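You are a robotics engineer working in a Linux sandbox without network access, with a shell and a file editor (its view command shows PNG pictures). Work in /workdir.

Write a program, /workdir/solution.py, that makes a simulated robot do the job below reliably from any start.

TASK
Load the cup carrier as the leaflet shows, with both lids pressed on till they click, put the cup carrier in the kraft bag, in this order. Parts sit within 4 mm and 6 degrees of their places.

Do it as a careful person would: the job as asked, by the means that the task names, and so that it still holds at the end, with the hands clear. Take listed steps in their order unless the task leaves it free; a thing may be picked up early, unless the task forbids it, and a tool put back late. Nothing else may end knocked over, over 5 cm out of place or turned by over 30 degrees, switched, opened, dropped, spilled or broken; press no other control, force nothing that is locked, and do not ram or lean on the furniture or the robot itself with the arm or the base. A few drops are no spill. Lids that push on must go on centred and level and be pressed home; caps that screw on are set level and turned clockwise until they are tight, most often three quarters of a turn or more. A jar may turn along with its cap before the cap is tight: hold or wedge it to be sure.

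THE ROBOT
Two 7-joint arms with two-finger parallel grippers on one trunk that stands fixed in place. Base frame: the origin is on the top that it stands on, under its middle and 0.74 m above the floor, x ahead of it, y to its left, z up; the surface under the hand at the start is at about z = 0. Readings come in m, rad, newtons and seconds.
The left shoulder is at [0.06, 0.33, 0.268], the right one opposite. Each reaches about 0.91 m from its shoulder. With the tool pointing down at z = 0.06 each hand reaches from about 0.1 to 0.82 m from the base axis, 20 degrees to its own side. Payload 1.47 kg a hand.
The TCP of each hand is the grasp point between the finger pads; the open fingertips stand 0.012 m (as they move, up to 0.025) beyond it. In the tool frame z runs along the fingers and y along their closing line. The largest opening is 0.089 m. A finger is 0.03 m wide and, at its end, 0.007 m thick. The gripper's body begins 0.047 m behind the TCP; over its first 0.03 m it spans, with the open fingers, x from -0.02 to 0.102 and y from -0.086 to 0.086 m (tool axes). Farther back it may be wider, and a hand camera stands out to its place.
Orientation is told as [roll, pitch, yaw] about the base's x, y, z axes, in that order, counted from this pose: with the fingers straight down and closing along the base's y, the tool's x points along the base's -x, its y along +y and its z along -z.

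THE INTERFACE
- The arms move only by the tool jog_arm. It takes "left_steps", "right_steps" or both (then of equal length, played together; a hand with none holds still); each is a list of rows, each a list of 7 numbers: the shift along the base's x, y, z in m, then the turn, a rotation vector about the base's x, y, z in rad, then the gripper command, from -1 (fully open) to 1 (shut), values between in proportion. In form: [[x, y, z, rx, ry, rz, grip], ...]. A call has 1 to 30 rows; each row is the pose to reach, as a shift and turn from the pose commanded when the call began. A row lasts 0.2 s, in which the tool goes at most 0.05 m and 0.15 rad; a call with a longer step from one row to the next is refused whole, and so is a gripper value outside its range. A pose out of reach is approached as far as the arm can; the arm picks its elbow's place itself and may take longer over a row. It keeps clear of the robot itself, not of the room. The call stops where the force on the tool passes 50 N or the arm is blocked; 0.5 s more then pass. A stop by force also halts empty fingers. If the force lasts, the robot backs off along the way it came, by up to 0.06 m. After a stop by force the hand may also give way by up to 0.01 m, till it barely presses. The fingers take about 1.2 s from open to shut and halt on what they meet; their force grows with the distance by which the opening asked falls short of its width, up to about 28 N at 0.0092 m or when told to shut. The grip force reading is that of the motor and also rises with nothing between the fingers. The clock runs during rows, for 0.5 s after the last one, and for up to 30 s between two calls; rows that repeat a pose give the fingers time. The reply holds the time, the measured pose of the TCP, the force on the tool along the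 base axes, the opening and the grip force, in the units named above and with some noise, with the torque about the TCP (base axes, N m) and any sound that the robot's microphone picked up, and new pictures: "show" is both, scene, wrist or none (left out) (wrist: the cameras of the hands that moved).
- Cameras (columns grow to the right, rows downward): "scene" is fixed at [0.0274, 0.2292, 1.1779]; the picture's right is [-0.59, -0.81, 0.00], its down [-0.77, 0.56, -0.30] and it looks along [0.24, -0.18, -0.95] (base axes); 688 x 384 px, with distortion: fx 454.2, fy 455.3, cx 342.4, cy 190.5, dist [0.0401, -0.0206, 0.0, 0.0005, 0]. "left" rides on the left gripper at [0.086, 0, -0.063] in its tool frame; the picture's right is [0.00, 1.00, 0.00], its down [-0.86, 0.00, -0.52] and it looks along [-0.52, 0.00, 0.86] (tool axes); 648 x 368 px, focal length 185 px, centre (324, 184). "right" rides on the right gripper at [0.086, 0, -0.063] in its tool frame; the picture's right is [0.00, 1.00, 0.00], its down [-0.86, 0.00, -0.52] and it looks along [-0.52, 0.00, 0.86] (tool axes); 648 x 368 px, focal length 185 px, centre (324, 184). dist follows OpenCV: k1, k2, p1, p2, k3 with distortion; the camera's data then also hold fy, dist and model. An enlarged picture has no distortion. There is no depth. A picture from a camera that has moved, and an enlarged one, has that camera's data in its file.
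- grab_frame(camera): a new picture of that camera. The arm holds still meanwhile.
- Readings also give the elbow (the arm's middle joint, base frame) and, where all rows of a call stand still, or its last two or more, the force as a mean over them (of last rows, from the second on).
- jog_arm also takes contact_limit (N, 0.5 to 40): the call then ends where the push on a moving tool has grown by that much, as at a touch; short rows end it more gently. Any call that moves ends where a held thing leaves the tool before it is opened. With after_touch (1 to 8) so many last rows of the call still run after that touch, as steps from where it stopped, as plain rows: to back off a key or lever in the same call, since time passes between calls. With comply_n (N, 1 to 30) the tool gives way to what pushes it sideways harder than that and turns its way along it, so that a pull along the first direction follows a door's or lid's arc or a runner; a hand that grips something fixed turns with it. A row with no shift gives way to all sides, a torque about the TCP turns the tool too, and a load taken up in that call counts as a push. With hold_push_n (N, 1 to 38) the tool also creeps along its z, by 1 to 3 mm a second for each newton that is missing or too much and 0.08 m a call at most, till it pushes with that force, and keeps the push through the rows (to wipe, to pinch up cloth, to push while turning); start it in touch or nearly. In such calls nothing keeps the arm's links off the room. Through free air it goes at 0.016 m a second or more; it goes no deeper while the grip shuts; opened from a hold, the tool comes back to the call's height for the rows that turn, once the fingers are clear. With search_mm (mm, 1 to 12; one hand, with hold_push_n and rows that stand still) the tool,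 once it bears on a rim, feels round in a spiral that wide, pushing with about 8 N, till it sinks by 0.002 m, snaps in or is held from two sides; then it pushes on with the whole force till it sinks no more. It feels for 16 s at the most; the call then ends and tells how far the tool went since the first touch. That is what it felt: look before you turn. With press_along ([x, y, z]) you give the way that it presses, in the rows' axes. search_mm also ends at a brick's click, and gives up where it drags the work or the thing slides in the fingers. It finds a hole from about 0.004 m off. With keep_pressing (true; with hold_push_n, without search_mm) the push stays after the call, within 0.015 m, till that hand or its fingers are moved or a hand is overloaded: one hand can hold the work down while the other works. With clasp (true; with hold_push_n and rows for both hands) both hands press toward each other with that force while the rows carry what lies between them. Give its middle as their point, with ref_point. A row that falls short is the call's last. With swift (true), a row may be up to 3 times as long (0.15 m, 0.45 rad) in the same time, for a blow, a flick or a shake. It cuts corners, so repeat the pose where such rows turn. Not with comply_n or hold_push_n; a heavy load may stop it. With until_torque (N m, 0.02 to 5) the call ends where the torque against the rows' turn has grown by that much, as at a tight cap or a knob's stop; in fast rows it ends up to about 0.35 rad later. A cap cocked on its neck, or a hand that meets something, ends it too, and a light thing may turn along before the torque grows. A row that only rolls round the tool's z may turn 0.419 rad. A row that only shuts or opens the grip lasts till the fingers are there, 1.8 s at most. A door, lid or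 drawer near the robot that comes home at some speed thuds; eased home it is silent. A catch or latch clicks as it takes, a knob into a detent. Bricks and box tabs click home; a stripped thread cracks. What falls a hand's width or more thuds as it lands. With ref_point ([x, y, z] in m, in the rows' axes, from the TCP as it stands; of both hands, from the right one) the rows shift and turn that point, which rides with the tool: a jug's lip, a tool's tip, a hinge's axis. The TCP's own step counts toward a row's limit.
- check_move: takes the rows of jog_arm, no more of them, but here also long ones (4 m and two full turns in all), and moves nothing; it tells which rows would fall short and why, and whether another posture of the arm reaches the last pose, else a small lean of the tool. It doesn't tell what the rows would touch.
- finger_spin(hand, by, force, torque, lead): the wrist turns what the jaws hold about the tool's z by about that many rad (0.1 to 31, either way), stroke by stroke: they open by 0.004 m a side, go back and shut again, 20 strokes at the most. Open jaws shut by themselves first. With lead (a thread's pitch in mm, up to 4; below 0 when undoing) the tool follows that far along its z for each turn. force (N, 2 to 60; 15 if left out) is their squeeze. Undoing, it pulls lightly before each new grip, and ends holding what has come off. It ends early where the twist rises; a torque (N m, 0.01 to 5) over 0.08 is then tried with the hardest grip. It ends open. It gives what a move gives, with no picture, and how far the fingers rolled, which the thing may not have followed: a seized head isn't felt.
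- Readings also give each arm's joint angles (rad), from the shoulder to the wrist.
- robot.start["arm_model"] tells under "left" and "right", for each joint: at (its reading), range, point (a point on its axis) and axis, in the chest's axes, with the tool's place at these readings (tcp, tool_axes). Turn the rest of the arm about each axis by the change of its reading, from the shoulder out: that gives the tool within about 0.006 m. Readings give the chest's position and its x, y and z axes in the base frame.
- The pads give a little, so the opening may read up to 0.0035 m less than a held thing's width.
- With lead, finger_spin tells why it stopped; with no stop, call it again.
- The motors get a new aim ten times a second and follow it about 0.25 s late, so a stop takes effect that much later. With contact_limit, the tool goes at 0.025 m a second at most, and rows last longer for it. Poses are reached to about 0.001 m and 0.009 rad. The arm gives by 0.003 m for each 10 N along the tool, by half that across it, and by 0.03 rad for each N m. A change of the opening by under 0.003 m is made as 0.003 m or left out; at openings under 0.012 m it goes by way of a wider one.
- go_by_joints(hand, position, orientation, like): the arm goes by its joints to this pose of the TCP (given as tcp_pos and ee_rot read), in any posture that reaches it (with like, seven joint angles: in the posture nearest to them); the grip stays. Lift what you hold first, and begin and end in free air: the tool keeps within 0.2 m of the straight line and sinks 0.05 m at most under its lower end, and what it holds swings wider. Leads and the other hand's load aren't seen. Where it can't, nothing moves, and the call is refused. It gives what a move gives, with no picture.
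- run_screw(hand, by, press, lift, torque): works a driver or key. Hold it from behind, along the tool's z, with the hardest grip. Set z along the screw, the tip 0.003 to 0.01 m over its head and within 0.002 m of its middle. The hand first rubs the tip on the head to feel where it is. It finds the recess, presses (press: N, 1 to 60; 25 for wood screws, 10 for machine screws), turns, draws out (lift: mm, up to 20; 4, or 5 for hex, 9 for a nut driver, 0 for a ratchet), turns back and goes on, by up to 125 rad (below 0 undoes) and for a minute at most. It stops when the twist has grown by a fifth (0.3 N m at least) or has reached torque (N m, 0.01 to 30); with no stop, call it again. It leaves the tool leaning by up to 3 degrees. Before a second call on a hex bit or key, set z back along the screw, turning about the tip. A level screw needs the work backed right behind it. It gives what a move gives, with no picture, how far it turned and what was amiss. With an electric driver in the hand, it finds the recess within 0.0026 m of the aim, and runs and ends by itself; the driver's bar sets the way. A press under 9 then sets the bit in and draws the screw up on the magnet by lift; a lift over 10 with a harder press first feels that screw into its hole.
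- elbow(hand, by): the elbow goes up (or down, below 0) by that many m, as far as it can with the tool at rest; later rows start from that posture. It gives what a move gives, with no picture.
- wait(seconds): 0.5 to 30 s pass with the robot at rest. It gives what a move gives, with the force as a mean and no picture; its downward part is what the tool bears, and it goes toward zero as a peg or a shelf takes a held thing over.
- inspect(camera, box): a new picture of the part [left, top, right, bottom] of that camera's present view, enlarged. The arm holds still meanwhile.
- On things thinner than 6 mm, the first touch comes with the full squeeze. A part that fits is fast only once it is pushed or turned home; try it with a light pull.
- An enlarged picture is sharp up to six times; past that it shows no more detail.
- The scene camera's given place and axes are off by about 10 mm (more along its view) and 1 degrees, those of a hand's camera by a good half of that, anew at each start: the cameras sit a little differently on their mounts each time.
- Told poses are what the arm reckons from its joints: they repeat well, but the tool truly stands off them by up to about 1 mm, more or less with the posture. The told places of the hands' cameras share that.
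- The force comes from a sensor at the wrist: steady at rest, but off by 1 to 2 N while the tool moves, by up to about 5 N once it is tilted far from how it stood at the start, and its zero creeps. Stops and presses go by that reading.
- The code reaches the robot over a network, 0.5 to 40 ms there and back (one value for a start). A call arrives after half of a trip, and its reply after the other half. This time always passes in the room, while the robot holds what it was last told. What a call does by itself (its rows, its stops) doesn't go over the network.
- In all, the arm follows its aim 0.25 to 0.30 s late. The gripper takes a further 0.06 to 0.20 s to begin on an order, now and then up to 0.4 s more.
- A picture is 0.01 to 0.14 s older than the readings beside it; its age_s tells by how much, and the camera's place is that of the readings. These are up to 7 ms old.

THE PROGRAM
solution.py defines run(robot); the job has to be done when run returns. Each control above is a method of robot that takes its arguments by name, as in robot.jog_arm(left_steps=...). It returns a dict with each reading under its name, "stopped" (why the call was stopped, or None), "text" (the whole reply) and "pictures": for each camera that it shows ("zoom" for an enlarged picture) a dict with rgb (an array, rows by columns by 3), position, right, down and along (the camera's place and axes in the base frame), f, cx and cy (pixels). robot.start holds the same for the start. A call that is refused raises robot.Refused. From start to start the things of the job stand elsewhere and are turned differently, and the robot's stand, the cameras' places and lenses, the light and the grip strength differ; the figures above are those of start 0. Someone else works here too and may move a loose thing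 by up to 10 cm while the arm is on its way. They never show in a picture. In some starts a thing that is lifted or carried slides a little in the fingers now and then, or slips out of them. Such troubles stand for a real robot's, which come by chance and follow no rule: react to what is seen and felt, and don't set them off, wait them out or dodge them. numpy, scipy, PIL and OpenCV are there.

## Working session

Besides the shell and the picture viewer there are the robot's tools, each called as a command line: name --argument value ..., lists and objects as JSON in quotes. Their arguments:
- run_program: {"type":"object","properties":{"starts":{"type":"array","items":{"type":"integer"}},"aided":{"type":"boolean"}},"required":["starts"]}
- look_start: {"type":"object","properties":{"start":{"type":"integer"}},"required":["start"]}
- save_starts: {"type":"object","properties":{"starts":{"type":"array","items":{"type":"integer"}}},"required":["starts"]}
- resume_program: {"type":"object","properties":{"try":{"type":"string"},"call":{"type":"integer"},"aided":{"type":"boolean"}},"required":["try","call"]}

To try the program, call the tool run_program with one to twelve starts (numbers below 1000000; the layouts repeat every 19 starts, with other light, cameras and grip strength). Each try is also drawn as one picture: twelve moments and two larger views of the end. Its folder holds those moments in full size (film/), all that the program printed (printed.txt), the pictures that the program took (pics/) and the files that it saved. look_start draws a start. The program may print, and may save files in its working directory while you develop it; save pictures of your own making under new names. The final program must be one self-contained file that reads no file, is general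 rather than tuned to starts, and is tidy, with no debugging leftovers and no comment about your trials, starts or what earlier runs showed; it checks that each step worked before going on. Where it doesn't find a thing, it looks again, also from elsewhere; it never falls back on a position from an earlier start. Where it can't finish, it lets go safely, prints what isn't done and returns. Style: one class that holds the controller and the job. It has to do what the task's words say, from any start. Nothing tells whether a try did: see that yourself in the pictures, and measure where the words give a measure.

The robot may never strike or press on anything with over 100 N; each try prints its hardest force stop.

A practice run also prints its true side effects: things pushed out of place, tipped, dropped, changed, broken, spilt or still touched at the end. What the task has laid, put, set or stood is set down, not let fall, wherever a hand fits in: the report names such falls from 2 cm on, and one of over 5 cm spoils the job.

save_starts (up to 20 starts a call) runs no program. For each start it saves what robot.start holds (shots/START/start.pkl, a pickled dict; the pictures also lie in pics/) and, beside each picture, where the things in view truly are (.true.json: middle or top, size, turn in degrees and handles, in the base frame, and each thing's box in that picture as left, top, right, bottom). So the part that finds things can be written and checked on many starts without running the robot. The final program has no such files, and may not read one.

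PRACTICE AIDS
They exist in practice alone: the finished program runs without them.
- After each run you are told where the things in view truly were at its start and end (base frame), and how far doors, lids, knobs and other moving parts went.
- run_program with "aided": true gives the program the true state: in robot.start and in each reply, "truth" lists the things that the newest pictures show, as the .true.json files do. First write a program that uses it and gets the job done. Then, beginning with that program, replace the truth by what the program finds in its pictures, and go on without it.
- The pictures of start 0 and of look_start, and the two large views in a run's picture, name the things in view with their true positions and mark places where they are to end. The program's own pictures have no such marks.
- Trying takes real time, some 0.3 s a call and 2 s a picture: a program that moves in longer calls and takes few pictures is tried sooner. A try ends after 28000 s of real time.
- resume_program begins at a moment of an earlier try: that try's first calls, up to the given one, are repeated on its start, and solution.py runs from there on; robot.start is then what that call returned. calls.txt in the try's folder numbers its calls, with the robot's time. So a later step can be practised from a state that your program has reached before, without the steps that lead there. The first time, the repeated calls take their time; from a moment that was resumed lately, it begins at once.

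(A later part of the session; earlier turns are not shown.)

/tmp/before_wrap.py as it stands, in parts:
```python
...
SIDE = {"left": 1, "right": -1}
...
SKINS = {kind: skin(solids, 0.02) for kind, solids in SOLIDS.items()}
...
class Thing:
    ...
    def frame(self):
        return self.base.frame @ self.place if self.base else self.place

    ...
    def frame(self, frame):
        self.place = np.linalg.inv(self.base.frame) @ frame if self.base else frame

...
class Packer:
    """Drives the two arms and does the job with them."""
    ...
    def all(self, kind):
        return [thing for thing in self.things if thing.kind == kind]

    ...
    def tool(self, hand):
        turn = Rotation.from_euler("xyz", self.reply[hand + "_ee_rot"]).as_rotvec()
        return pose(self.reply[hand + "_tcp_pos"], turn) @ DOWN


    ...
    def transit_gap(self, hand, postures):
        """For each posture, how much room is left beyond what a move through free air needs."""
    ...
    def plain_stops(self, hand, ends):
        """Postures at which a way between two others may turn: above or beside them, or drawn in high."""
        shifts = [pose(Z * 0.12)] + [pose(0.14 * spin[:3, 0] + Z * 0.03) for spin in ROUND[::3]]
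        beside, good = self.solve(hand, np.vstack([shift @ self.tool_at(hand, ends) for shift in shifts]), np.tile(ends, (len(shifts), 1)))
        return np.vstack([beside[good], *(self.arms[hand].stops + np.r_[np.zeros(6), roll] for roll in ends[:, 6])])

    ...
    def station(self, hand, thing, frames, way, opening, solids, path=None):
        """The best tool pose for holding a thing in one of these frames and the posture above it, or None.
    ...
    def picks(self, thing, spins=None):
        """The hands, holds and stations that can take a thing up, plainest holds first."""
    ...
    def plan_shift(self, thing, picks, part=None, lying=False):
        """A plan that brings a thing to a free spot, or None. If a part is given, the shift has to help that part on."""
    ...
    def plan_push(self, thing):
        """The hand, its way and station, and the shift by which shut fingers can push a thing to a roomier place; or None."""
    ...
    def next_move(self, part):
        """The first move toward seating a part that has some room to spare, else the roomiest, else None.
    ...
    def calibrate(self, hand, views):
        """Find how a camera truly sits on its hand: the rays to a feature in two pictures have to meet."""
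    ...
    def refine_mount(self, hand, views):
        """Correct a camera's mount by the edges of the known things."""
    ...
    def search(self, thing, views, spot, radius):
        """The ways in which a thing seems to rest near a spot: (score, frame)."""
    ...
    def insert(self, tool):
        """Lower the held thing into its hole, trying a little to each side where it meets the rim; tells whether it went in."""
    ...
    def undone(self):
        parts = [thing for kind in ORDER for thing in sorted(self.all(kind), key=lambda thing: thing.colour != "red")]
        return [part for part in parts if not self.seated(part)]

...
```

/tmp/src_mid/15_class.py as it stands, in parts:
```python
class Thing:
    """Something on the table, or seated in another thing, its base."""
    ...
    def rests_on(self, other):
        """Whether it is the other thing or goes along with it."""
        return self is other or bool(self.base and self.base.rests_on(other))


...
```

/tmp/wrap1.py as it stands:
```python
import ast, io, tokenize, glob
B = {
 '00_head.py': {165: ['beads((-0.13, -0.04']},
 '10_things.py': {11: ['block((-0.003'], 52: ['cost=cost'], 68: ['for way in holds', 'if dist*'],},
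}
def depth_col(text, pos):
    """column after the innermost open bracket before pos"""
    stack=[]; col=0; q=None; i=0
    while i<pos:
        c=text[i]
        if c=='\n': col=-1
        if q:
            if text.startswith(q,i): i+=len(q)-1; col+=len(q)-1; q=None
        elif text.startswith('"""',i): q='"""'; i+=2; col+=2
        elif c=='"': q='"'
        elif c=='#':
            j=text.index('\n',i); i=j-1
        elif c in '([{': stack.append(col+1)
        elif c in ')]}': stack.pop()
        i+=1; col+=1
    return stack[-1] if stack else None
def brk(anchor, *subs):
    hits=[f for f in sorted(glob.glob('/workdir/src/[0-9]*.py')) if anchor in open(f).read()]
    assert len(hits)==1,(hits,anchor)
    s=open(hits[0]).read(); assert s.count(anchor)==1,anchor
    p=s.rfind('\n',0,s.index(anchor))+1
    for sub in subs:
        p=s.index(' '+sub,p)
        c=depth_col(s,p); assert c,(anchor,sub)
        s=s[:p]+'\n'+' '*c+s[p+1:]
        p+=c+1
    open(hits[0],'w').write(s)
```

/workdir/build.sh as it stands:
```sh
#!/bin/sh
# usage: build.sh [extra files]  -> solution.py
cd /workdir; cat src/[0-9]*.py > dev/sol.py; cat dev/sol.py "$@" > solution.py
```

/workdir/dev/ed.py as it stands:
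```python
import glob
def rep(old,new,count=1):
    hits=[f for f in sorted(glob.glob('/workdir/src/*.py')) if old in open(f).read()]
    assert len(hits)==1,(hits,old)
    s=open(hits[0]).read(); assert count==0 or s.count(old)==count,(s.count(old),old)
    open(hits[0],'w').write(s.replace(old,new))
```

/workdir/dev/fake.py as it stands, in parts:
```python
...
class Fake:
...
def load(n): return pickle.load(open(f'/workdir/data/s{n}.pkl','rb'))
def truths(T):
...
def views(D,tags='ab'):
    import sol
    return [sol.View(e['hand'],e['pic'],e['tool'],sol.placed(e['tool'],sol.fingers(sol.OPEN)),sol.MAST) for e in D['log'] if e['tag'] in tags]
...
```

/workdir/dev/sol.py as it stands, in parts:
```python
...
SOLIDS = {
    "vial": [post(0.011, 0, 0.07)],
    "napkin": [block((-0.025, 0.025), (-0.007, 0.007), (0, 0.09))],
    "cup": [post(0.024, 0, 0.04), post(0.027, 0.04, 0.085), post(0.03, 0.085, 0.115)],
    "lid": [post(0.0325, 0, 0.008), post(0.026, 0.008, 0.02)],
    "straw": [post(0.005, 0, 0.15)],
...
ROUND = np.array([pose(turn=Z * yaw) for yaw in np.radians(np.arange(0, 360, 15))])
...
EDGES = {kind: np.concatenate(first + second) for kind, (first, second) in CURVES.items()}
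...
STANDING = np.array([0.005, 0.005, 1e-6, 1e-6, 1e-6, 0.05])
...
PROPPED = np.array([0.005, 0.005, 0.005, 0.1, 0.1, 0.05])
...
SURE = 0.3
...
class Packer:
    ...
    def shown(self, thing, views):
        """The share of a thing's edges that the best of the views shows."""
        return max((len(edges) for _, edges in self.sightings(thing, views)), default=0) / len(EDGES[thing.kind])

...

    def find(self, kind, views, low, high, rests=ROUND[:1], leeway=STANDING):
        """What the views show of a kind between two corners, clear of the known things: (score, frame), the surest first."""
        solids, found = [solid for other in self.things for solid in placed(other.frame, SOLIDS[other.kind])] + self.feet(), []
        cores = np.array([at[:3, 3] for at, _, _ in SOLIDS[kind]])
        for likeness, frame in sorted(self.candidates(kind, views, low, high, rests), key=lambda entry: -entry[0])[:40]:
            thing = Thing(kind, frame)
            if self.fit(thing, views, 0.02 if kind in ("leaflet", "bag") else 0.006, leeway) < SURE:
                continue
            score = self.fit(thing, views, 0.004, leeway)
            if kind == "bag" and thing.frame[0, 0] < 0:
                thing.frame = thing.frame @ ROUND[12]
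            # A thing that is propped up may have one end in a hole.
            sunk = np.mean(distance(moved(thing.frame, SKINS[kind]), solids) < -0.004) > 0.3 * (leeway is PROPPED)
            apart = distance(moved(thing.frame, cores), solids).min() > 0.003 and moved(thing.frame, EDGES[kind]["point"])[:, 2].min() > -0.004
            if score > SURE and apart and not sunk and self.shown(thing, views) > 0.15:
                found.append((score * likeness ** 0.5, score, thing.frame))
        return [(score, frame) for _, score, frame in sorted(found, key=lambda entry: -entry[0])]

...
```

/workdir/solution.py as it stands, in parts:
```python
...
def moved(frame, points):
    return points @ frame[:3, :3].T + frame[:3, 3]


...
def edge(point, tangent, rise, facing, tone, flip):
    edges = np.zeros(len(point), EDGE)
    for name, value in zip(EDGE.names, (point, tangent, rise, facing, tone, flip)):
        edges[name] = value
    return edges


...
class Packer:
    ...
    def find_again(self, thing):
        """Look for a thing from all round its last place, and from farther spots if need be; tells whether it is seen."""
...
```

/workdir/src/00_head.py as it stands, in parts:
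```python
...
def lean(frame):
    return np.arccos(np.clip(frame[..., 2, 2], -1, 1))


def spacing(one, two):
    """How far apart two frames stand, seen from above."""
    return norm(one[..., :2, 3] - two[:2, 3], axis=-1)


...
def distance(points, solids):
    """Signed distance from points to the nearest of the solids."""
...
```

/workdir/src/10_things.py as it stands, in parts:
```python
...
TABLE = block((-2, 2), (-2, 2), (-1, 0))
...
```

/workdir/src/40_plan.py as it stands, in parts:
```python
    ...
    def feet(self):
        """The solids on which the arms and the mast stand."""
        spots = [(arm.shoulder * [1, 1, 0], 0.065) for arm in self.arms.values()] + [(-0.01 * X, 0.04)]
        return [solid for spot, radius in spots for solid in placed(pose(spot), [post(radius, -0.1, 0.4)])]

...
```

```bash
cd /workdir && cat > /tmp/wrap4.py <<'EOF'
import sys; sys.path[:0]=['/tmp','/workdir/dev']
from wrap1 import brk
from ed import rep
rep('''    return np.concatenate([edge(np.c_[0 * radius, side * radius, height], (0, side * slope, 1), -side * Y, 0, tone, flip)
                           for side in (1, -1)])
''','''    return np.concatenate([edge(np.c_[0 * radius, side * radius, height], (0, side * slope, 1), -side * Y,
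                                0, tone, flip) for side in (1, -1)])
''')
brk('starts += [(0.04, upright @','for tip in')
rep('''        sums, channels = np.zeros((3, *cells), np.float32), np.array([[*tone, 0], [1 / 3] * 3 + [0], [0, 0, 0, 1 / 255]])
''','''        sums = np.zeros((3, *cells), np.float32)
        channels = np.array([[*tone, 0], [1 / 3, 1 / 3, 1 / 3, 0], [0, 0, 0, 1 / 255]])
''')
brk('found += [(score - 0.05, frame)','for score, frame in')
brk('hands = sorted([self.working] if self.held','key=')
brk('and norm(moved(thing.place, middle) - moved(seat.place','for seat in')
rep('''                before = thing.frame
                if not self.find_again(thing) and not thing.base and (thing is part or thing.kind in ("carrier", "bag")):
''','''                before, needed = thing.frame, thing is part or thing.kind in ("carrier", "bag")
                if not self.find_again(thing) and needed and not thing.base:
''')
rep('''        return [seat for seat in seats if not any(other is not thing and other.base is seat.base and
                                                  spacing(other.place, seat.place) < 0.01 for other in self.things)]
''','''        others = [other for other in self.things if other is not thing]
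        return [seat for seat in seats
                if not any(other.base is seat.base and spacing(other.place, seat.place) < 0.01 for other in others)]
''')
rep('''SURE = 0.3
''','''SURE = 0.3


# ---------------------------------------------------------------------------------- the controller

''')
EOF
python3 /tmp/wrap4.py; awk 'length>120 {print FILENAME":"FNR":"length":"$0}' src/[0-9]*.py; ./build.sh; python3 -c "
import ast,re
s=open('solution.py').read(); t=ast.parse(s)
names=[n.id for n in ast.walk(t) if isinstance(n,ast.Name) and isinstance(n.ctx,ast.Load)]+[n.attr for n in ast.walk(t) if isinstance(n,ast.Attribute)]
defs=[n.name for n in ast.walk(t) if isinstance(n,(ast.FunctionDef,ast.ClassDef))]+[n.id for n in ast.walk(t) if isinstance(n,ast.Name) and isinstance(n.ctx,ast.Store)]+[a.asname or a.name for n in ast.walk(t) if isinstance(n,(ast.Import,ast.ImportFrom)) for a in n.names]
print('unused',sorted(set(d for d in defs if d not in names)))
import builtins
args=[a.arg for n in ast.walk(t) if isinstance(n,ast.arguments) for a in n.args+([n.vararg] if n.vararg else [])+([n.kwarg] if n.kwarg else [])]+[n.name for n in ast.walk(t) if isinstance(n,ast.ExceptHandler)]
print('undefined',sorted(set(n.id for n in ast.walk(t) if isinstance(n,ast.Name) and isinstance(n.ctx,ast.Load))-set(defs)-set(args)-set(dir(builtins))))
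print([i for i,m in enumerate(s.split('\n')) if m!=m.rstrip()]); print(len(re.findall(r'\n\n\n    ',s)))
"; wc solution.py; cat dev/par.sh dev/pl.py /tmp/t40.py dev/fake.py
```

```text
unused ['_', '__init__', 'run']
undefined []
[]
1
  1842  12327 102358 solution.py
#!/bin/sh
export OMP_NUM_THREADS=1 OPENBLAS_NUM_THREADS=1
cd /workdir; python3 $1 0 1 2 3 4 5 6 7 8 9 > /tmp/a.txt 2>&1 &  python3 $1 10 11 12 13 14 15 16 17 18 > /tmp/b.txt 2>&1; wait; cat /tmp/a.txt /tmp/b.txt
import sys,time; sys.path.insert(0,'dev')
from fake import *; from sol import *
def show(p):
    return p.thing.kind[:3]+' %s%.0f %.1f/%.1f'%(p.hand[0],np.degrees(lean(p.pick.tool@DOWN)),p.pick.margin,p.place.margin)
for n in map(int,sys.argv[1:]):
    t=time.time(); c=Packer(Fake(n)); c.things=truths(load(n)['truth']); o=[]
    c.ground = Delaunay(np.vstack([moved(thing.frame, SKINS[thing.kind])[:, :2] for thing in c.things if thing.kind != "leaflet"]))
    for _ in range(16):
        if not c.undone(): break
        x=c.undone()[0]; p=c.next_move(x)
        if not p: o.append(x.kind+' NONE'); break
        c.working=p.hand; p.thing.base=p.seat.base; p.thing.frame=p.place.tool@np.linalg.inv(p.way.tool)
        o.append(show(p) if p.seat.base else 'SHIFT %s %s'%(show(p),p.thing.frame[:2,3]))
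    print(n,' | '.join(o),round(time.time()-t),flush=True)
import sys,glob,time; sys.path.insert(0,'dev')
from fake import *
from sol import *
def err(t,f):
    T=[x for x in f['truth'] if x['name']=='napkin bundle']
    if not T: return None
    return (moved(t.frame,Z*0.045)-T[0]['centre'])*1e3, np.degrees(lean(t.frame)), T[0].get('tilt')
for d in sorted(sum([glob.glob(f'runs/{r}_start*') for r in sys.argv[1:]],[])):
    r,s=d[5:].split('_start')
    try: F=fits(r,s)
    except Exception: continue
    for i,f in enumerate(F):
        if f['kind']!='napkin' or f['view'].focal<190 or f['leeway'][1]<0.001: continue
        c,t=restore(f); out=[]; res=[]
        sock=f['leeway'][3]>0.01
        for offs in ((0,),(0,-0.0035,0.0035)):
            t.frame=f['before']; 
            class T2(Thing): socketed=sock
            t.__class__=T2
            q=c.fit_from(t,[(0.02*bool(o),f['before']@pose(Y*o)) for o in offs],[f['view']],f['reach'],f['leeway']); e=err(t,f)
            if e is None: break
            top=np.abs(e[0][:2]).max()+0.78*abs(e[1]-e[2])
            res.append(top); out.append('q %.2f %s %.1f/%s'%(q,e[0].round(1),e[1],e[2]))
        if res and (max(res)>2.5 or abs(res[0]-res[1])>0.5): print(r,s,i,'S' if sock else '-',' | '.join(out),'BETTER' if res[1]<res[0]-0.5 else 'WORSE' if res[1]>res[0]+0.5 else '',flush=True)
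import pickle,sys,json,numpy as np
sys.path.insert(0,'/workdir/dev')
np.set_printoptions(precision=3,suppress=True,linewidth=200)
class Fake:
    class Refused(Exception): pass
    def __init__(s,n): s.start=pickle.load(open(f'/workdir/shots/{n}/start.pkl','rb'))
def load(n): return pickle.load(open(f'/workdir/data/s{n}.pkl','rb'))
def truths(T):
    import sol
    K={'cup carrier':'carrier','black tea cup':'cup','green tea cup':'cup','syrup vial':'vial','paper-wrapped straw':'straw','napkin bundle':'napkin','sip lid':'lid','kraft bag':'bag','leaflet':'leaflet','straw stand':'stand'}
    out=[]
    for t in T:
        if t['name'] not in K: continue
        k=K[t['name']]
        if k=='bag':
            c=np.array(t['corners']); d=c[2]-c[1]; f=sol.pose((*c.mean(0)[:2],0),sol.Z*np.arctan2(d[1],d[0]))
        else: f=sol.pose((*t['centre'][:2],t['foot_top_z'][0]),sol.Z*np.radians(t['yaw']))
        if not any(o.kind==k and np.linalg.norm(o.frame[:2,3]-f[:2,3])<0.02 for o in out):
            out.append(sol.Thing(k,f,colour={'black':'red','green':'green'}.get(t['name'][:5])))
    return out
def views(D,tags='ab'):
    import sol
    return [sol.View(e['hand'],e['pic'],e['tool'],sol.placed(e['tool'],sol.fingers(sol.OPEN)),sol.MAST) for e in D['log'] if e['tag'] in tags]
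def overlay(c,view,things,box=None,scale=1,gam=0.7,reach=0.002):
    import sol,cv2
    im=(255*(view.rgb[:,:,::-1]/255.)**gam).astype(np.uint8); o=np.zeros(2)
    if box is not None: o=np.array(box[:2]); im=im[box[1]:box[3],box[0]:box[2]]
    im=cv2.resize(im,None,fx=scale,fy=scale,interpolation=cv2.INTER_CUBIC)
    for t in things:
        for v,e in c.sightings(t,[view]):
            e=sol.turned(t.frame,e); px,_=c.project(v,e['point']); m,con,ef=c.match(v,e,reach)
            for p,mm,cc,f in zip(px,m,con,ef):
                ok=cc>0.15 and abs(mm)<max(0.8,0.0008*np.linalg.norm(f))
                cv2.circle(im,tuple(np.rint(((p-o+0.5)*scale-0.5)*16).astype(int)),20,(0,255,0) if ok else (255,0,255),-1,cv2.LINE_AA,4)
    return im
def sheet(ims,n,out='/tmp/o.png'):
    import cv2
    H=max(i.shape[0] for i in ims);W=max(i.shape[1] for i in ims)
    l=[cv2.copyMakeBorder(i,0,H-i.shape[0],0,W-i.shape[1],cv2.BORDER_CONSTANT) for i in ims]
    while len(l)%n: l.append(np.zeros_like(l[0]))
    cv2.imwrite(out,np.vstack([np.hstack(l[i:i+n]) for i in range(0,len(l),n)]))
def fits(run,start='*'):
    import sol,glob
    F=pickle.load(open(glob.glob(f'/workdir/runs/{int(run):03d}_start{start}')[0]+'/fits.pkl','rb'))
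    for f in F:
        v=sol.View.__new__(sol.View); v.__dict__.update(f['view']); f['view']=old(v)
    return F
def restore(f,c=None,key='before'):
    import sol
    c=c or sol.Packer(Fake(0)); c.mounts=f['mounts']; c.things=[sol.Thing(k,fr) for k,fr,me in f['state'] if not me]
    t=sol.Thing(f['kind'],f[key]); c.things.append(t); return c,t

def snap(run,start,i):
    import sol
    from types import SimpleNamespace
    S=pickle.load(open(f'/workdir/runs/{int(run):03d}_start{start}/snaps.pkl','rb'))[i]
    r=Fake(0); r.start=S['start']; c=sol.Packer(r)
    c.things=[sol.Thing(k,p,None,col) for k,p,b,col in S['things']]
    for t,(k,p,b,col) in zip(c.things,S['things']): t.base=None if b is None else c.things[b]
    c.reply,c.mounts,c.opening,c.working=S['reply'],S['mounts'],S['opening'],S['working']
    if S['held'] is not None: c.held=c.things[S['held']]; c.way=SimpleNamespace(**S['way'])
    if S['ground'] is not None: c.ground=sol.Delaunay(S['ground'])
    c.failures,c.hover=S['failures'],S['hover']
    if 'views' in S:
        V=[]
        for d in S['views']:
            v=sol.View.__new__(sol.View); v.__dict__.update(d); V.append(old(v))
        S['views']=V
    return c,S

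def old(v):
    import sol
    if not hasattr(v,'jaws'): v.jaws=v.fingers; v.body=sol.MAST
    return v
```

```bash
cd /workdir && python3 - <<'EOF'
s=open('solution.py').read()
import re
i=s.index('\n\n\n    '); print(s[i-200:i+200])
EOF
cat > /tmp/reg.py <<'EOF'
import sys,time,importlib.util,pickle
import numpy as np
spec=importlib.util.spec_from_file_location('sol',sys.argv[1]); sol=importlib.util.module_from_spec(spec); sys.modules['sol']=sol; spec.loader.exec_module(sol)
sys.path.insert(0,'dev')
from fake import *; from sol import *
def P(*a): print(*[np.round(x,5).tolist() if isinstance(x,(np.ndarray,float)) else x for x in a],flush=True)
for n in (3,17,11):
    c=Packer(Fake(n)); D=load(n); c.things=truths(D['truth'])
    c.ground = Delaunay(np.vstack([moved(thing.frame, SKINS[thing.kind])[:, :2] for thing in c.things if thing.kind != "leaflet"]))
    V=views(D)
    for hand in SIDE:
        P(c.calibrate(hand,[v for v in V if v.hand==hand][:10]),c.mounts[hand]); c.refine_mount(hand,V); P(c.mounts[hand])
    for kind in ('vial','carrier','stand'):
        t=c.all(kind)[0]
        for sc,fr in c.search(t,V[::2],t.frame[:2,3],0.15)[:3]: P(kind,sc,fr[:3,3])
    for kind in ('vial','cup'):
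        t=c.all(kind)[0]; p=c.plan_push(t); P('push',p and p.hand,p and p.shift,p and p.station.tool[:3,3])
        p=c.plan_shift(t,list(c.picks(t)),t,lying=True); P('lay',p and p.place.tool[:3,3])
    t=c.all('carrier')[0]; p=c.plan_shift(t,list(c.picks(t))); P('shift',p and p.place.tool[:3,3])
    for _ in range(16):
        if not c.undone(): break
        x=c.undone()[0]; p=c.next_move(x)
        if not p: P('none'); break
        c.working=p.hand; p.thing.base=p.seat.base; p.thing.frame=p.place.tool@np.linalg.inv(p.way.tool)
        P(n,p.thing.kind,p.hand,float(p.margin),p.pick.above,p.place.above,c.transit_gap(p.hand,c.plain_stops(p.hand,np.array([p.pick.above,p.place.above]))).sum())
EOF
export OMP_NUM_THREADS=1 OPENBLAS_NUM_THREADS=1
(time python3 /tmp/reg.py /tmp/before_wrap.py > /tmp/ra.txt 2>&1) 2>&1 | grep real & python3 /tmp/reg.py solution.py > /tmp/rb.txt 2>&1; wait; wc -l /tmp/ra.txt /tmp/rb.txt; diff /tmp/ra.txt /tmp/rb.txt | cut -c1-260 | head -40; tail -3 /tmp/rb.txt | cut -c1-200
```

```text
[hand + "_joint angles"])

    def tool(self, hand):
        turn = Rotation.from_euler("xyz", self.reply[hand + "_ee_rot"]).as_rotvec()
        return pose(self.reply[hand + "_tcp_pos"], turn) @ DOWN


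    # ------------------------------------------------------------------------------ kinematics

    def build_arm(self, hand):
        """The arm's joints, tool and cover of spheres with all joint
real	3m40.596s
   75 /tmp/ra.txt
   75 /tmp/rb.txt
  150 total
11 straw left 0.96771 [-0.30133, -0.59294, 0.00023, 2.24079, 0.00012, 1.49363, -1.13892] [0.92567, -0.3342, -0.05654, 2.04362, -0.01874, 1.43159, 1.10171] 5.58388
11 straw left 0.96771 [-0.41048, -0.73132, 0.0005, 2.32372, 0.00032, 1.54908, 0.8465] [0.97971, -0.88769, -0.05357, 2.39838, -0.04162, 1.63004, -0.9241] 6.59963
11 carrier right 0.89872 [1.04129, 0.07397, 0.09182, 1.53358, 0.10706, 1.81234, 0.39439] [0.18418, -0.30913, 0.11486, 1.62792, 0.1385, 2.10557, 0.34216] 8.19223
```

```bash
cd /workdir && tail -c 50 src/15_class.py | od -c | tail -3; python3 - <<'EOF'
p='/workdir/src/15_class.py'; s=open(p).read(); open(p,'w').write(s.rstrip('\n')+'\n')
EOF
cat dev/trace.py dev/drop.py /tmp/x2.py; ./build.sh dev/trace.py dev/drop.py /tmp/x2.py
```

```text
0000040   "   ]   ,       t   u   r   n   )       @       D   O   W   N
0000060  \n  \n
0000062


# ---- development trace
import pickle, time, traceback, sys
np.set_printoptions(precision=1, suppress=True, linewidth=200)
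NAMES = {'cup carrier': 'carrier', 'black tea cup': 'cup', 'green tea cup': 'cup', 'syrup vial': 'vial', 'paper-wrapped straw': 'straw',
         'napkin bundle': 'napkin', 'sip lid': 'lid', 'kraft bag': 'bag', 'leaflet': 'leaflet', 'straw stand': 'stand'}
MID = dict(carrier=0.0885, cup=0.0575, vial=0.035, straw=0.075, napkin=0.045, lid=0.01, bag=0.075, leaflet=0.133, stand=0.02)


class Spy:
    def __init__(s, robot, log):
        s.r, s.log, s.truth, s.start, s.Refused, s.n, s.time = robot, log, [], robot.start, robot.Refused, 0, 0

    def __getattr__(s, name):
        def f(**kw):
            s.n += 1
            try: r = getattr(s.r, name)(**kw)
            except s.Refused as e:
                s.log('  REFUSED', name, str(e)[:200]); raise
            s.time = r.get('time', s.time)
            if r.get('truth') is not None and r.get('pictures'): s.truth = r['truth']
            heard = [l for l in r['text'].split('\n') if l.startswith('heard')]
            if r['stopped'] or heard or 'hold_push_n' in kw:
                h = 'left' if 'left_steps' in kw or kw.get('hand') == 'left' else 'right'
                s.log('  ', name, str(r['stopped'])[:110], heard, np.array(r.get(h + '_tcp_pos', 0)) * 1e3, r.get(h + '_contact_force'), r.get(h + '_grip_width'))
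            return r
        return f


class Traced(Packer):
    def __init__(s, robot):
        s.file = open('trace.txt', 'w'); s.fits = []; s.snaps = []; s.depth = 0; s.quiet = False
        super().__init__(Spy(robot, s.log))

    def log(s, *a):
        print('%4d %5.0f' % (s.robot.n, s.robot.time), *a, file=s.file, flush=True)

    def err(s, thing):
        c = moved(thing.frame, Z * MID[thing.kind])
        T = [t for t in s.robot.truth if NAMES.get(t['name']) == thing.kind]
        if not T: return ''
        t = min(T, key=lambda t: np.linalg.norm(c - t['centre']))
        return 'err %s tilt %.1f/%s' % ((c - t['centre']) * 1e3, np.degrees(np.arccos(min(thing.frame[2, 2], 1))), t.get('tilt'))

    def fit(s, thing, views, reach, leeway=STANDING, axes=np.eye(3)):
        before = thing.frame
        state = [(t.kind, t.frame, t is thing) for t in s.things]
        q = super().fit(thing, views, reach, leeway, axes)
        if len(views) == 1 and not s.quiet:
            zoom = views[0].focal > 190
            n = sum(len(e) for _, e in s.sightings(thing, views))
            if zoom or n > 0.3 * len(EDGES[thing.kind]):
                d = (moved(thing.frame, Z * MID[thing.kind]) - moved(before, Z * MID[thing.kind])) @ axes * 1e3
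                if zoom or q < 0.36:
                    s.log('   fit#%d' % len(s.fits), 'HELD' if leeway is GRIPPED else 'zoom' if zoom else 'wide', thing.kind, 'q %.2f n %d' % (q, n), 'd', d, np.degrees(turn_between(before, thing.frame) @ axes), s.err(thing))
                s.fits.append(dict(kind=thing.kind, before=before, after=thing.frame, view=views[0], reach=reach, leeway=leeway, axes=axes, q=q, state=state,
                                   mounts={h: m.copy() for h, m in s.mounts.items()}, truth=s.robot.truth, call=s.robot.n))
        return q

    def survey(s):
        super().survey()
        s.log('survey', [(t.kind, t.colour, (t.frame[:3, 3] * 1e3).round().tolist()) for t in s.things])

    def take(s, plan):
        thing = plan.thing
        s.log('TAKE', thing.kind, plan.hand, 'lean %.0f' % np.degrees(lean(plan.pick.tool @ DOWN)), 'margins %.2f %.2f' % (plan.pick.margin, getattr(plan, 'place', plan.pick).margin), thing.frame[:3, 3] * 1e3, '->', hasattr(plan, 'seat') and plan.seat.base and plan.seat.base.kind)
        r = super().take(plan)
        if not r: s.log('  NOT TAKEN', s.reply[plan.hand + '_grip_width']); print('not taken', thing.kind, s.robot.n)
        return r

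    def put(s, plan):
        thing = plan.thing
        s.log('PUT', thing.kind, plan.seat.base and plan.seat.base.kind, 'width %.4f' % s.way.gripped)
        r = super().put(plan)
        s.log('  done' if r else '  NOT IN', thing.place[:3, 3] * 1e3, 'lean %.1f' % np.degrees(lean(thing.place)))
        if not r: print('not in', thing.kind, s.robot.n)
        elif not s.seated(thing): print('shifted' if not plan.seat.base else 'NOT SEATED', thing.kind, s.robot.n)
        return r

    def measure_grasp(s, view):
        s.check_grip()
        thing = s.held; before = thing.frame; s.quiet = True; n = len(s.fits)
        state = [(t.kind, t.frame, t is thing) for t in s.things]
        super().measure_grasp(view)
        s.quiet = False
        axes = view.tool[:3, :3]; after = thing.frame
        q = Packer.fit(s, thing, [s.zoomed], 0.002, GRIPPED, axes); thing.frame = after
        d = (moved(after, s.way.point) - moved(before, s.way.point)) @ axes * 1e3
        s.log('   fit#%d' % n, 'HELD', thing.kind, 'q %.2f' % q, 'd', d, np.degrees(turn_between(before, after) @ axes), s.err(thing))
        s.fits.append(dict(kind=thing.kind, before=before, after=after, view=s.zoomed, reach=0.003, leeway=GRIPPED, axes=axes, q=q, state=state, gripped=s.way.gripped,
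                           mounts={h: m.copy() for h, m in s.mounts.items()}, truth=s.robot.truth, call=s.robot.n))

    def fit_from(s, thing, starts, views, *a):
        if len(starts) < 2 or s.quiet: return super().fit_from(thing, starts, views, *a)
        before = thing.frame; s.quiet = True; q = super().fit_from(thing, starts, views, *a); s.quiet = False
        if len(views) == 1:
            s.log('   fit#%d' % len(s.fits), 'multi', thing.kind, 'q %.2f' % q, s.err(thing))
            s.fits.append(dict(kind=thing.kind, before=before, after=thing.frame, view=views[0], reach=a[0], leeway=a[1], axes=np.eye(3), q=q, state=[(t.kind, t.frame, t is thing) for t in s.things],
                               mounts={h: m.copy() for h, m in s.mounts.items()}, truth=s.robot.truth, call=s.robot.n))
        return q

    def straighten(s, straw):
        s.snap('straighten'); n = s.robot.n; r = super().straighten(straw); s.log('STRAIGHTEN', r, s.robot.n - n, 'calls'); return r

    def grip(s, hand, opening):
        r = super().grip(hand, opening)
        if np.linalg.norm(s.reply[hand + '_contact_force']) > 5: s.log('  grip force', s.reply[hand + '_contact_force'])
        return r

    def close_up(s, *a, **k):
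        s.zoomed = super().close_up(*a, **k); return s.zoomed

    def snap(s, tag, **extra):
        index = {id(t): i for i, t in enumerate(s.things)}
        way = s.held and {k: v for k, v in vars(s.way).items() if k != 'origin'}
        s.snaps.append(dict(tag=tag, call=s.robot.n, things=[(t.kind, t.place, index.get(id(t.base)), t.colour) for t in s.things], held=index.get(id(s.held)), way=way,
                            reply={k: v for k, v in s.reply.items() if k != 'pictures'}, mounts={h: m.copy() for h, m in s.mounts.items()},
                            opening=dict(s.opening), working=s.working, truth=s.robot.truth, start={k: v for k, v in s.robot.start.items() if k != 'pictures'},
                            ground=s.ground and s.ground.points, failures=list(s.failures), hover=s.hover, **extra))
        s.log('  snap#%d' % (len(s.snaps) - 1), tag)

    def travel(s, hand, goal):
        r = super().travel(hand, goal)
        if not r: s.snap('travel failed', hand=hand, goal=goal)
        return r

    def advance(s, part):
        s.snap('advance ' + part.kind, part=s.things.index(part))
        try: super().advance(part)
        except Missing as m:
            s.log('  MISSING', [t.kind for t in m.args]); raise

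    def glide(s, hand, target, *a, **k):
        r = super().glide(hand, target, *a, **k)
        if not r and not s.reply['stopped'] and np.linalg.norm(s.tool(hand)[:3, 3] - target[:3, 3]) > 0.0045:
            s.log('  SHORT', (s.tool(hand)[:3, 3] - target[:3, 3]) * 1e3, s.reply['text'][:300].replace('\n', ' | ')); s.snap('short', hand=hand, target=target)
        return r

    def search(s, thing, views, spot, radius):
        s.snap('search ' + thing.kind, thing=s.things.index(thing), views=[{k: v for k, v in vars(v).items() if k != 'features'} for v in views], spot=spot, radius=radius)
        t = time.process_time(); R = super().search(thing, views, spot, radius); r = max(R, key=lambda e: e[0], default=(0, None))
        s.log('  search %.2f' % r[0], r[1] is not None and (r[1][:3, 3] * 1e3, '%.0f' % np.degrees(lean(r[1]))), '%.0fs' % (time.process_time() - t)); return R

    def hand_over(s):
        h = s.working; s.log('HAND OVER'); super().hand_over(); s.log('  passed', h != s.working, s.way.gripped); print('hand over', h != s.working, s.robot.n)

    def push(s, thing):
        s.log("PUSH", thing.kind); print("push", thing.kind, s.robot.n); super().push(thing)

    def find_again(s, thing):
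        before = thing.frame
        s.log('FIND AGAIN', thing.kind); print('find again', thing.kind, s.robot.n)
        r = super().find_again(thing)
        s.log('  found', r, (thing.frame[:3, 3] - before[:3, 3]) * 1e3, s.err(thing), [(t['centre'], t.get('tilt')) for t in s.robot.truth if NAMES.get(t['name']) == thing.kind]); return r


def finish(c, job):
    try: job()
    except Exception:
        traceback.print_exc(file=c.file); traceback.print_exc(limit=-2, file=sys.stdout)
    finally:
        for f in c.fits:
            if not isinstance(f['view'], dict): f['view'] = vars(f['view'])
        pickle.dump(c.fits, open('fits.pkl', 'wb')); pickle.dump(c.snaps, open('snaps.pkl', 'wb')); c.file.close()


def run(robot):
    c = Traced(robot); finish(c, c.work)


KINDS = ('vial', 'napkin', 'cup', 'lid', 'straw')


class Dropper(Traced):
    def __init__(s, robot):
        super().__init__(robot)
        s.dropped, s.plan_now = set(), None
        s.rng = np.random.default_rng(int(robot.start['pictures']['left']['rgb'].sum()) + SEED if 'pictures' in robot.start else SEED)

    def take(s, plan):
        s.plan_now = plan
        try: return super().take(plan)
        finally: s.plan_now = None

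    def rise(s):
        t, hand, rng = s.held, s.working, s.rng
        if not (t and s.plan_now and t.kind in KINDS and t not in s.dropped): return super().rise()
        s.dropped.add(t)
        h = rng.uniform(0.06, 0.26); a = rng.uniform(0, 2 * np.pi); v = np.array([np.cos(a), np.sin(a), 0])
        if h > 0.19:
            super().rise()
            s.carry(hand, s.joints(hand) + rng.uniform(0.1, 0.5) * (s.plan_now.place.above - s.joints(hand)) * np.array([1, 1, 1, 1, 0.3, 0.3, 0.1]))
        else: s.glide(hand, pose(Z * h) @ s.tool(hand), 0.02)
        s.check_grip()
        s.log('FORCED DROP', t.kind, t.frame[:3, 3] * 1e3); print('drop', t.kind, round(t.frame[2, 3], 2), s.robot.n)
        s.opening[hand] = min(s.way.width + 0.015, OPEN)
        s.jog(hand, [np.r_[k * 0.008 * v, k * 0.04 * np.cross(v, Z)] for k in (1, 2, 3, 4)])
        s.grip(hand, min(s.way.width + 0.015, OPEN)); s.grip(hand, max(s.way.width - 0.011, 0))


SEED = 0


def run(robot):
    c = Dropper(robot); finish(c, c.work)


KINDS = ('lid',)


class LidTest(Dropper):
    def undone(s):
        return [t for t in s.all('lid') if not s.seated(t)]

    def straighten(s, straw):
        return True

    def find_again(s, thing):
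        r = super().find_again(thing)
        s.redo = getattr(s, 'redo', 0) + 1
        if thing.kind == 'lid' and lean(thing.frame) < 0.1 and s.redo < 4: s.dropped.discard(thing)
        return r


def run(robot):
    c = LidTest(robot); finish(c, c.work)
```

run_program --starts '[101,102,103]' --aided true

```text
start 101: the program ran to its end; ended at 420 s after 269 calls; force stops 0; side effects: none; picture: runs/074_start101/film.png
truly, at the start (base frame, m): cup carrier middle [0.322, -0.068, 0.089], turned 141.0 degrees; black tea cup middle [0.285, 0.234, 0.058], turned -123.0 degrees; syrup vial middle [0.179, 0.235, 0.035], turned 143.0 degrees; green tea cup middle [0.388, 0.15, 0.058], turned -106.0 degrees; syrup vial middle [0.328, 0.444, 0.035], turned -121.0 degrees; paper-wrapped straw middle [0.33, 0.335, 0.08], turned -90.0 degrees; paper-wrapped straw middle [0.28, 0.335, 0.08], turned -90.0 degrees; napkin bundle middle [0.205, 0.335, 0.05], turned -180.0 degrees; sip lid middle [0.032, 0.184, 0.01], turned -131.0 degrees; sip lid middle [0.401, 0.264, 0.01], turned -3.0 degrees; kraft bag middle [0.259, -0.31, 0.075]
truly, at the end (base frame, m): cup carrier middle [0.322, -0.068, 0.089], turned 141.0 degrees; black tea cup middle [0.285, 0.234, 0.058], turned -123.0 degrees; syrup vial middle [0.179, 0.235, 0.035], turned 143.0 degrees; green tea cup middle [0.388, 0.15, 0.058], turned -106.0 degrees; syrup vial middle [0.328, 0.444, 0.035], turned -121.0 degrees; paper-wrapped straw middle [0.33, 0.335, 0.08], turned -90.0 degrees; paper-wrapped straw middle [0.28, 0.335, 0.08], turned -90.0 degrees; napkin bundle middle [0.205, 0.335, 0.05], turned -180.0 degrees; sip lid middle [0.048, 0.17, 0.01], turned -124.0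 degrees; sip lid middle [0.285, 0.234, 0.12], turned -103.0 degrees; kraft bag middle [0.259, -0.31, 0.075]
drop lid 0.23 109
find again lid 113
hand over True 165
drop lid 0.17 198
find again lid 202
push lid 267
Stopped, since no hand can bring a lid to its place. Not in place: lid.

start 102: the program ran to its end; ended at 718 s after 527 calls; force stops 0; side effects: none; picture: runs/074_start102/film.png
truly, at the start (base frame, m): cup carrier middle [0.211, 0.048, 0.089], turned -129.0 degrees; black tea cup middle [0.367, 0.243, 0.058], turned 180.0 degrees; syrup vial middle [0.172, 0.553, 0.035], turned 86.0 degrees; green tea cup middle [0.335, 0.329, 0.058], turned 35.0 degrees; syrup vial middle [0.181, 0.488, 0.035], turned -119.0 degrees; paper-wrapped straw middle [0.384, 0.45, 0.08], turned -84.0 degrees; paper-wrapped straw middle [0.334, 0.445, 0.08], turned -84.0 degrees; napkin bundle middle [0.26, 0.437, 0.05], turned -174.0 degrees; sip lid middle [0.196, 0.258, 0.01], turned 57.0 degrees; sip lid middle [0.071, 0.512, 0.01], turned -144.0 degrees; kraft bag middle [0.259, -0.21, 0.075]; leaflet middle [0.565, 0.135, 0.133], turned -82.0 degrees
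truly, at the end (base frame, m): cup carrier middle [0.211, 0.048, 0.089], turned -129.0 degrees; black tea cup middle [0.367, 0.243, 0.058], turned 180.0 degrees; green tea cup middle [0.335, 0.329, 0.058], turned 35.0 degrees; paper-wrapped straw middle [0.384, 0.45, 0.08], turned -84.0 degrees; paper-wrapped straw middle [0.334, 0.445, 0.08], turned -84.0 degrees; napkin bundle middle [0.26, 0.437, 0.05], turned -174.0 degrees; sip lid middle [0.335, 0.329, 0.12], turned 109.0 degrees; sip lid middle [0.367, 0.243, 0.12], turned 149.0 degrees; kraft bag middle [0.259, -0.21, 0.075]
truly, parts that move: light switch rocker turns from -7 (shut) to 7 (open) degrees: 7 at the start, 7 to 7 on the way, 7 at the end
drop lid 0.1 108
find again lid 112
drop lid 0.18 204
find again lid 208
hand over True 380
drop lid 0.13 412
find again lid 416
drop lid 0.23 457
find again lid 461
A straw was not seen to stand upright in its hole.

start 103: the program ran to its end; ended at 681 s after 497 calls; force stops 0; side effects: none; picture: runs/074_start103/film.png
truly, at the start (base frame, m): cup carrier middle [0.325, -0.205, 0.089], turned -54.0 degrees; black tea cup middle [0.21, 0.291, 0.058], turned 32.0 degrees; syrup vial middle [0.416, 0.217, 0.035], turned 80.0 degrees; green tea cup middle [0.306, -0.016, 0.058], turned 8.0 degrees; syrup vial middle [0.415, 0.124, 0.035], turned 33.0 degrees; paper-wrapped straw middle [0.272, 0.17, 0.08], turned -102.0 degrees; paper-wrapped straw middle [0.223, 0.181, 0.08], turned -102.0 degrees; napkin bundle middle [0.15, 0.197, 0.05], turned 168.0 degrees; sip lid middle [0.164, -0.001, 0.01], turned 160.0 degrees; sip lid middle [0.29, 0.079, 0.01], turned -62.0 degrees; kraft bag middle [0.259, -0.46, 0.075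]
truly, at the end (base frame, m): cup carrier middle [0.325, -0.205, 0.089], turned -54.0 degrees; black tea cup middle [0.211, 0.291, 0.058], turned 31.0 degrees; syrup vial middle [0.416, 0.217, 0.035], turned 80.0 degrees; green tea cup middle [0.296, -0.03, 0.058], turned 19.0 degrees; syrup vial middle [0.415, 0.124, 0.035], turned 33.0 degrees; paper-wrapped straw middle [0.272, 0.17, 0.08], turned -102.0 degrees; paper-wrapped straw middle [0.223, 0.181, 0.08], turned -102.0 degrees; napkin bundle middle [0.15, 0.197, 0.05], turned 168.0 degrees; sip lid middle [0.211, 0.291, 0.12], turned 58.0 degrees; sip lid middle [0.296, -0.03, 0.12], turned -60.0 degrees; kraft bag middle [0.259, -0.46, 0.075]
find again lid 110
drop lid 0.15 142
find again lid 146
drop lid 0.22 184
find again lid 188
drop lid 0.08 220
find again lid 224
find again cup 248
find again lid 308
drop lid 0.13 336
find again lid 340
A straw was not seen to stand upright in its hole.
```

```bash
cd /workdir && sed -n '/FORCED DROP/,$p' runs/074_start101/trace.txt | tail -32 | cut -c1-220
```

```text
 138   219    fit#16 zoom lid q 0.93 n 85 d [-0.4 -0.3 -0. ] [ 0. -0. -0.] err [ 0.6 -0.7 -0.3] tilt 180.0/180
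 142   223    fit#21 zoom lid q 0.83 n 87 d [-0.2 -0.2 -0.4] [-0.  0. -0.] err [ 0.4 -0.7 -0.7] tilt 180.0/180
 145   230 HAND OVER
 146   230   REFUSED go_by_joints it found no way there; nothing moved
 151   235    fit#22 HELD lid q 0.57 d [-0.7 -0.1  0.6] [ 0.   0.8 -0. ] err [-0.1 -0.6 -0.6] tilt 91.0/90
 158   243    fit#23 zoom lid q 0.66 n 125 d [-0.3 -0.9 -0.5] [-1.1 -0.  -0.5] err [-0.4 -1.5 -1. ] tilt 89.9/90
 165   257   passed True 0.0527
 165   257   snap#3 advance lid
 165   257 PUT lid cup width 0.0527
 169   262    fit#29 zoom cup q 0.90 n 172 d [0.  0.2 0.5] [ 0.  -0.  -0.1] err [ 0.1 -1.  -0. ] tilt 0.0/0
 170   262    fit#30 HELD lid q 0.61 d [0.  0.1 1.1] [-0.   0.6 -0. ] err [0.3 0.1 0.9] tilt 0.7/0
 177   272    jog_arm None [] [286.1 237.  144.8] [-1.1, -4.1, 22.2] 0.0527
 178   274    jog_arm None ['heard: snap'] [286.6 238.2 144. ] [-1.2, -4.7, 27.7] 0.0527
 185   280    fit#35 zoom lid q 0.68 n 125 d [-0.1 -0.2  0.7] [ 0.4 -0.2 -0. ] err [ 0.4 -0.6  0.7] tilt 0.5/0
 185   280   done [ -0.   -0.1 110.7] lean 0.5
 185   280   snap#4 advance lid
 185   280 TAKE lid right lean 9 margins 0.92 0.81 [ 31.8 183.   -0. ] -> cup
 191   289    fit#39 zoom lid q 0.77 n 123 d [ 0.  -0.  -0.3] [-0. -0. -0.] err [ 0.  -0.8 -0.3] tilt 0.0/0
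 195   293    fit#43 zoom lid q 0.71 n 127 d [ 0.1  0.  -0. ] [-0.  0. -0.] err [-0.1 -0.9 -0. ] tilt 0.0/0
 198   299 FORCED DROP lid [ 31.1 183.  172.2]
 201   303 PUT lid cup width 0.0524
 202   306   MISSING ['lid']
 202   306 FIND AGAIN lid
 227   338   snap#5 search lid
 227   338   search 0.00 False 9s
 247   364   snap#6 search lid
 247   364   search 0.55 (array([ 573.1, -121.4,   51.5]), '104') 13s
 267   394   snap#7 search lid
 267   394   search 0.00 False 3s
 267   394   found True [  85.5 -172.4   51.5] err [ 292.5 -346.8  -70.9] tilt 103.8/0 [([0.048, 0.17, 0.01], 0), ([0.285, 0.234, 0.12], 0)]
 267   394   snap#8 advance lid
 267   394 PUSH lid
```

View /workdir/runs/074_start101/film.png

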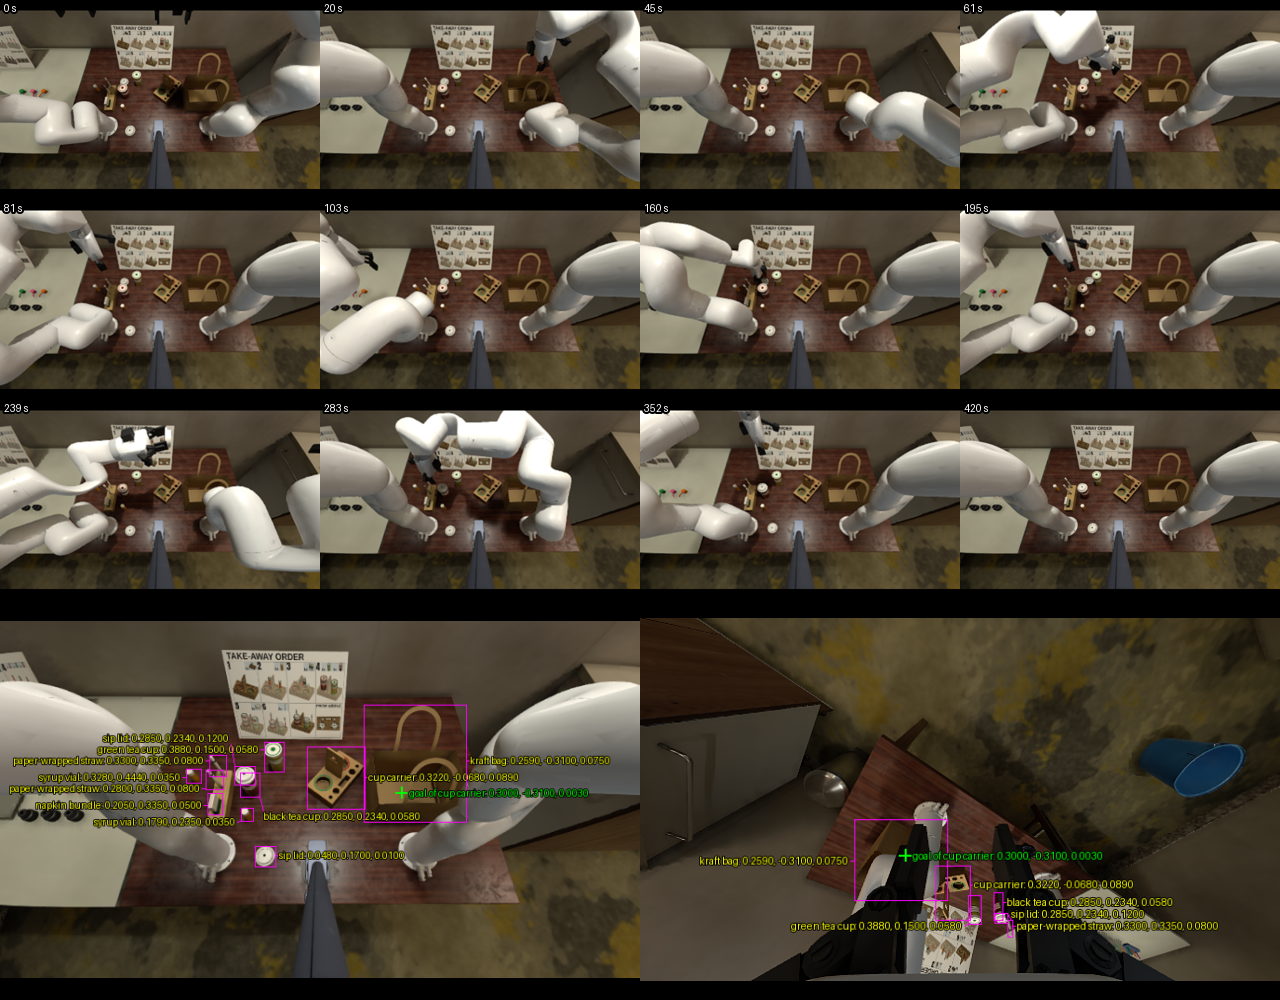

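```bash
cd /workdir && cat > /tmp/t50.py <<'EOF'
import sys,glob,pickle; sys.path.insert(0,'dev')
from fake import *; from sol import *
NAMES = {'cup carrier': 'carrier', 'black tea cup': 'cup', 'green tea cup': 'cup', 'syrup vial': 'vial', 'paper-wrapped straw': 'straw','napkin bundle': 'napkin', 'sip lid': 'lid'}
MID = dict(carrier=0.0885, cup=0.0575, vial=0.035, straw=0.075, napkin=0.045, lid=0.01)
c=Packer(Fake(0)); feet=c.feet(); n=0
for p in sorted(glob.glob('runs/*/snaps.pkl')):
    try: A=pickle.load(open(p,'rb'))
    except Exception: continue
    for i,S in enumerate(A):
        if not(i and A[i-1]['tag'].startswith('search') and S['tag'].startswith('advance')): continue
        things=[Thing(k,pl,None,col) for k,pl,b,col in S['things']]
        for t,(k,pl,b,col) in zip(things,S['things']): t.base=None if b is None else things[b]
        t=things[A[i-1]['thing']]
        if t.kind not in MID or t.base: continue
        n+=1
        pts=t.points; low=pts[pts[:,2]<pts[:,2].min()+0.005]
        sol_=[s for o in things if not o.rests_on(t) and o.kind!='leaflet' for s in o.solids]+feet+[TABLE]
        d=distance(low,sol_).min()
        T=[x for x in S['truth'] if NAMES.get(x['name'])==t.kind]
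        e=min([norm(moved(t.frame,Z*MID[t.kind])-x['centre']) for x in T],default=9)
        if d>0.002 or e>0.01: print(p[5:-10],i,t.kind,'lean %.0f low %.0f support %.1f err %.0f'%(np.degrees(lean(t.frame)),pts[:,2].min()*1e3,d*1e3,e*1e3))
print(n)
EOF
python3 /tmp/t50.py
```

```text
023_start2 16 straw lean 90 low 1 support 1.5 err 108
038_start40 24 lid lean 7 low 13 support 5.3 err 17
038_start40 28 lid lean 7 low 13 support 10.7 err 17
038_start40 31 lid lean 7 low 13 support 11.0 err 17
038_start40 33 lid lean 2 low 16 support 15.6 err 9000
038_start40 35 lid lean 2 low 16 support 15.6 err 9000
038_start40 38 lid lean 2 low 16 support 15.6 err 9000
038_start40 41 lid lean 2 low 16 support 15.6 err 9000
038_start43 77 napkin lean 0 low 50 support -29.4 err 572
038_start45 4 lid lean 0 low 0 support -62.7 err 159
038_start46 22 lid lean 0 low 40 support -37.8 err 244
074_start101 8 lid lean 104 low 18 support 18.0 err 459
118
```

```bash
cd /workdir && cat > /tmp/e1.py <<'EOF'
import sys; sys.path[:0]=['/workdir/dev']
from ed import rep
rep('''    def find(self, kind, views, low, high, rests=ROUND[:1], leeway=STANDING):
        """What the views show of a kind between two corners, clear of known things: (score, frame), surest first."""
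        solids, found = [solid for other in self.things for solid in other.solids] + self.feet(), []
        cores = np.array([at[:3, 3] for at, _, _ in SOLIDS[kind]])
''','''    def possible(self, thing, propped):
        """Whether a thing could be where it seems to be: borne by something, and sunk in nothing."""
        bearers = [solid for other in self.things if other.kind != "leaflet" for solid in other.solids] + self.feet()
        solids = bearers + [solid for leaflet in self.all("leaflet") for solid in leaflet.solids]
        points, cores = thing.points, np.array([at[:3, 3] for at, _, _ in thing.solids])
        borne = distance(points[points[:, 2] < points[:, 2].min() + 0.005], bearers + [TABLE]).min() < 0.006
        above_table = moved(thing.frame, EDGES[thing.kind]["point"])[:, 2].min() > -0.004
        # A thing that is propped up may have one end in a hole.
        sunk = np.mean(distance(points, solids) < -0.004) > 0.3 * propped or distance(cores, solids).min() < 0.003
        return borne and above_table and not sunk

    def find(self, kind, views, low, high, rests=ROUND[:1], leeway=STANDING):
        """What the views show of a kind between two corners, clear of known things: (score, frame), surest first."""
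        found = []
''')
rep('''            # A thing that is propped up may have one end in a hole.
            sunk = np.mean(distance(thing.points, solids) < -0.004) > 0.3 * (leeway is PROPPED)
            apart = distance(moved(thing.frame, cores), solids).min() > 0.003
            above_table = moved(thing.frame, EDGES[kind]["point"])[:, 2].min() > -0.004
            if score > SURE and apart and above_table and not sunk and self.shown(thing, views) > 0.15:
''','''            if score > SURE and self.possible(thing, leeway is PROPPED) and self.shown(thing, views) > 0.15:
''')
EOF
python3 /tmp/e1.py; ./build.sh; python3 -c "
import sys; sys.path.insert(0,'dev')
from sol import *
for k in SKINS: print(k, SKINS[k][:,2].min().round(3))
"; awk 'length>120' solution.py | wc -l; grep -n -i -E "trial|start [0-9]|run [0-9]|truth|debug|open\(" solution.py
```

```text
vial 0.0
napkin 0.0
cup 0.0
lid 0.0
straw 0.0
stand 0.0
carrier 0.0
bag 0.0
leaflet -0.076
0
```

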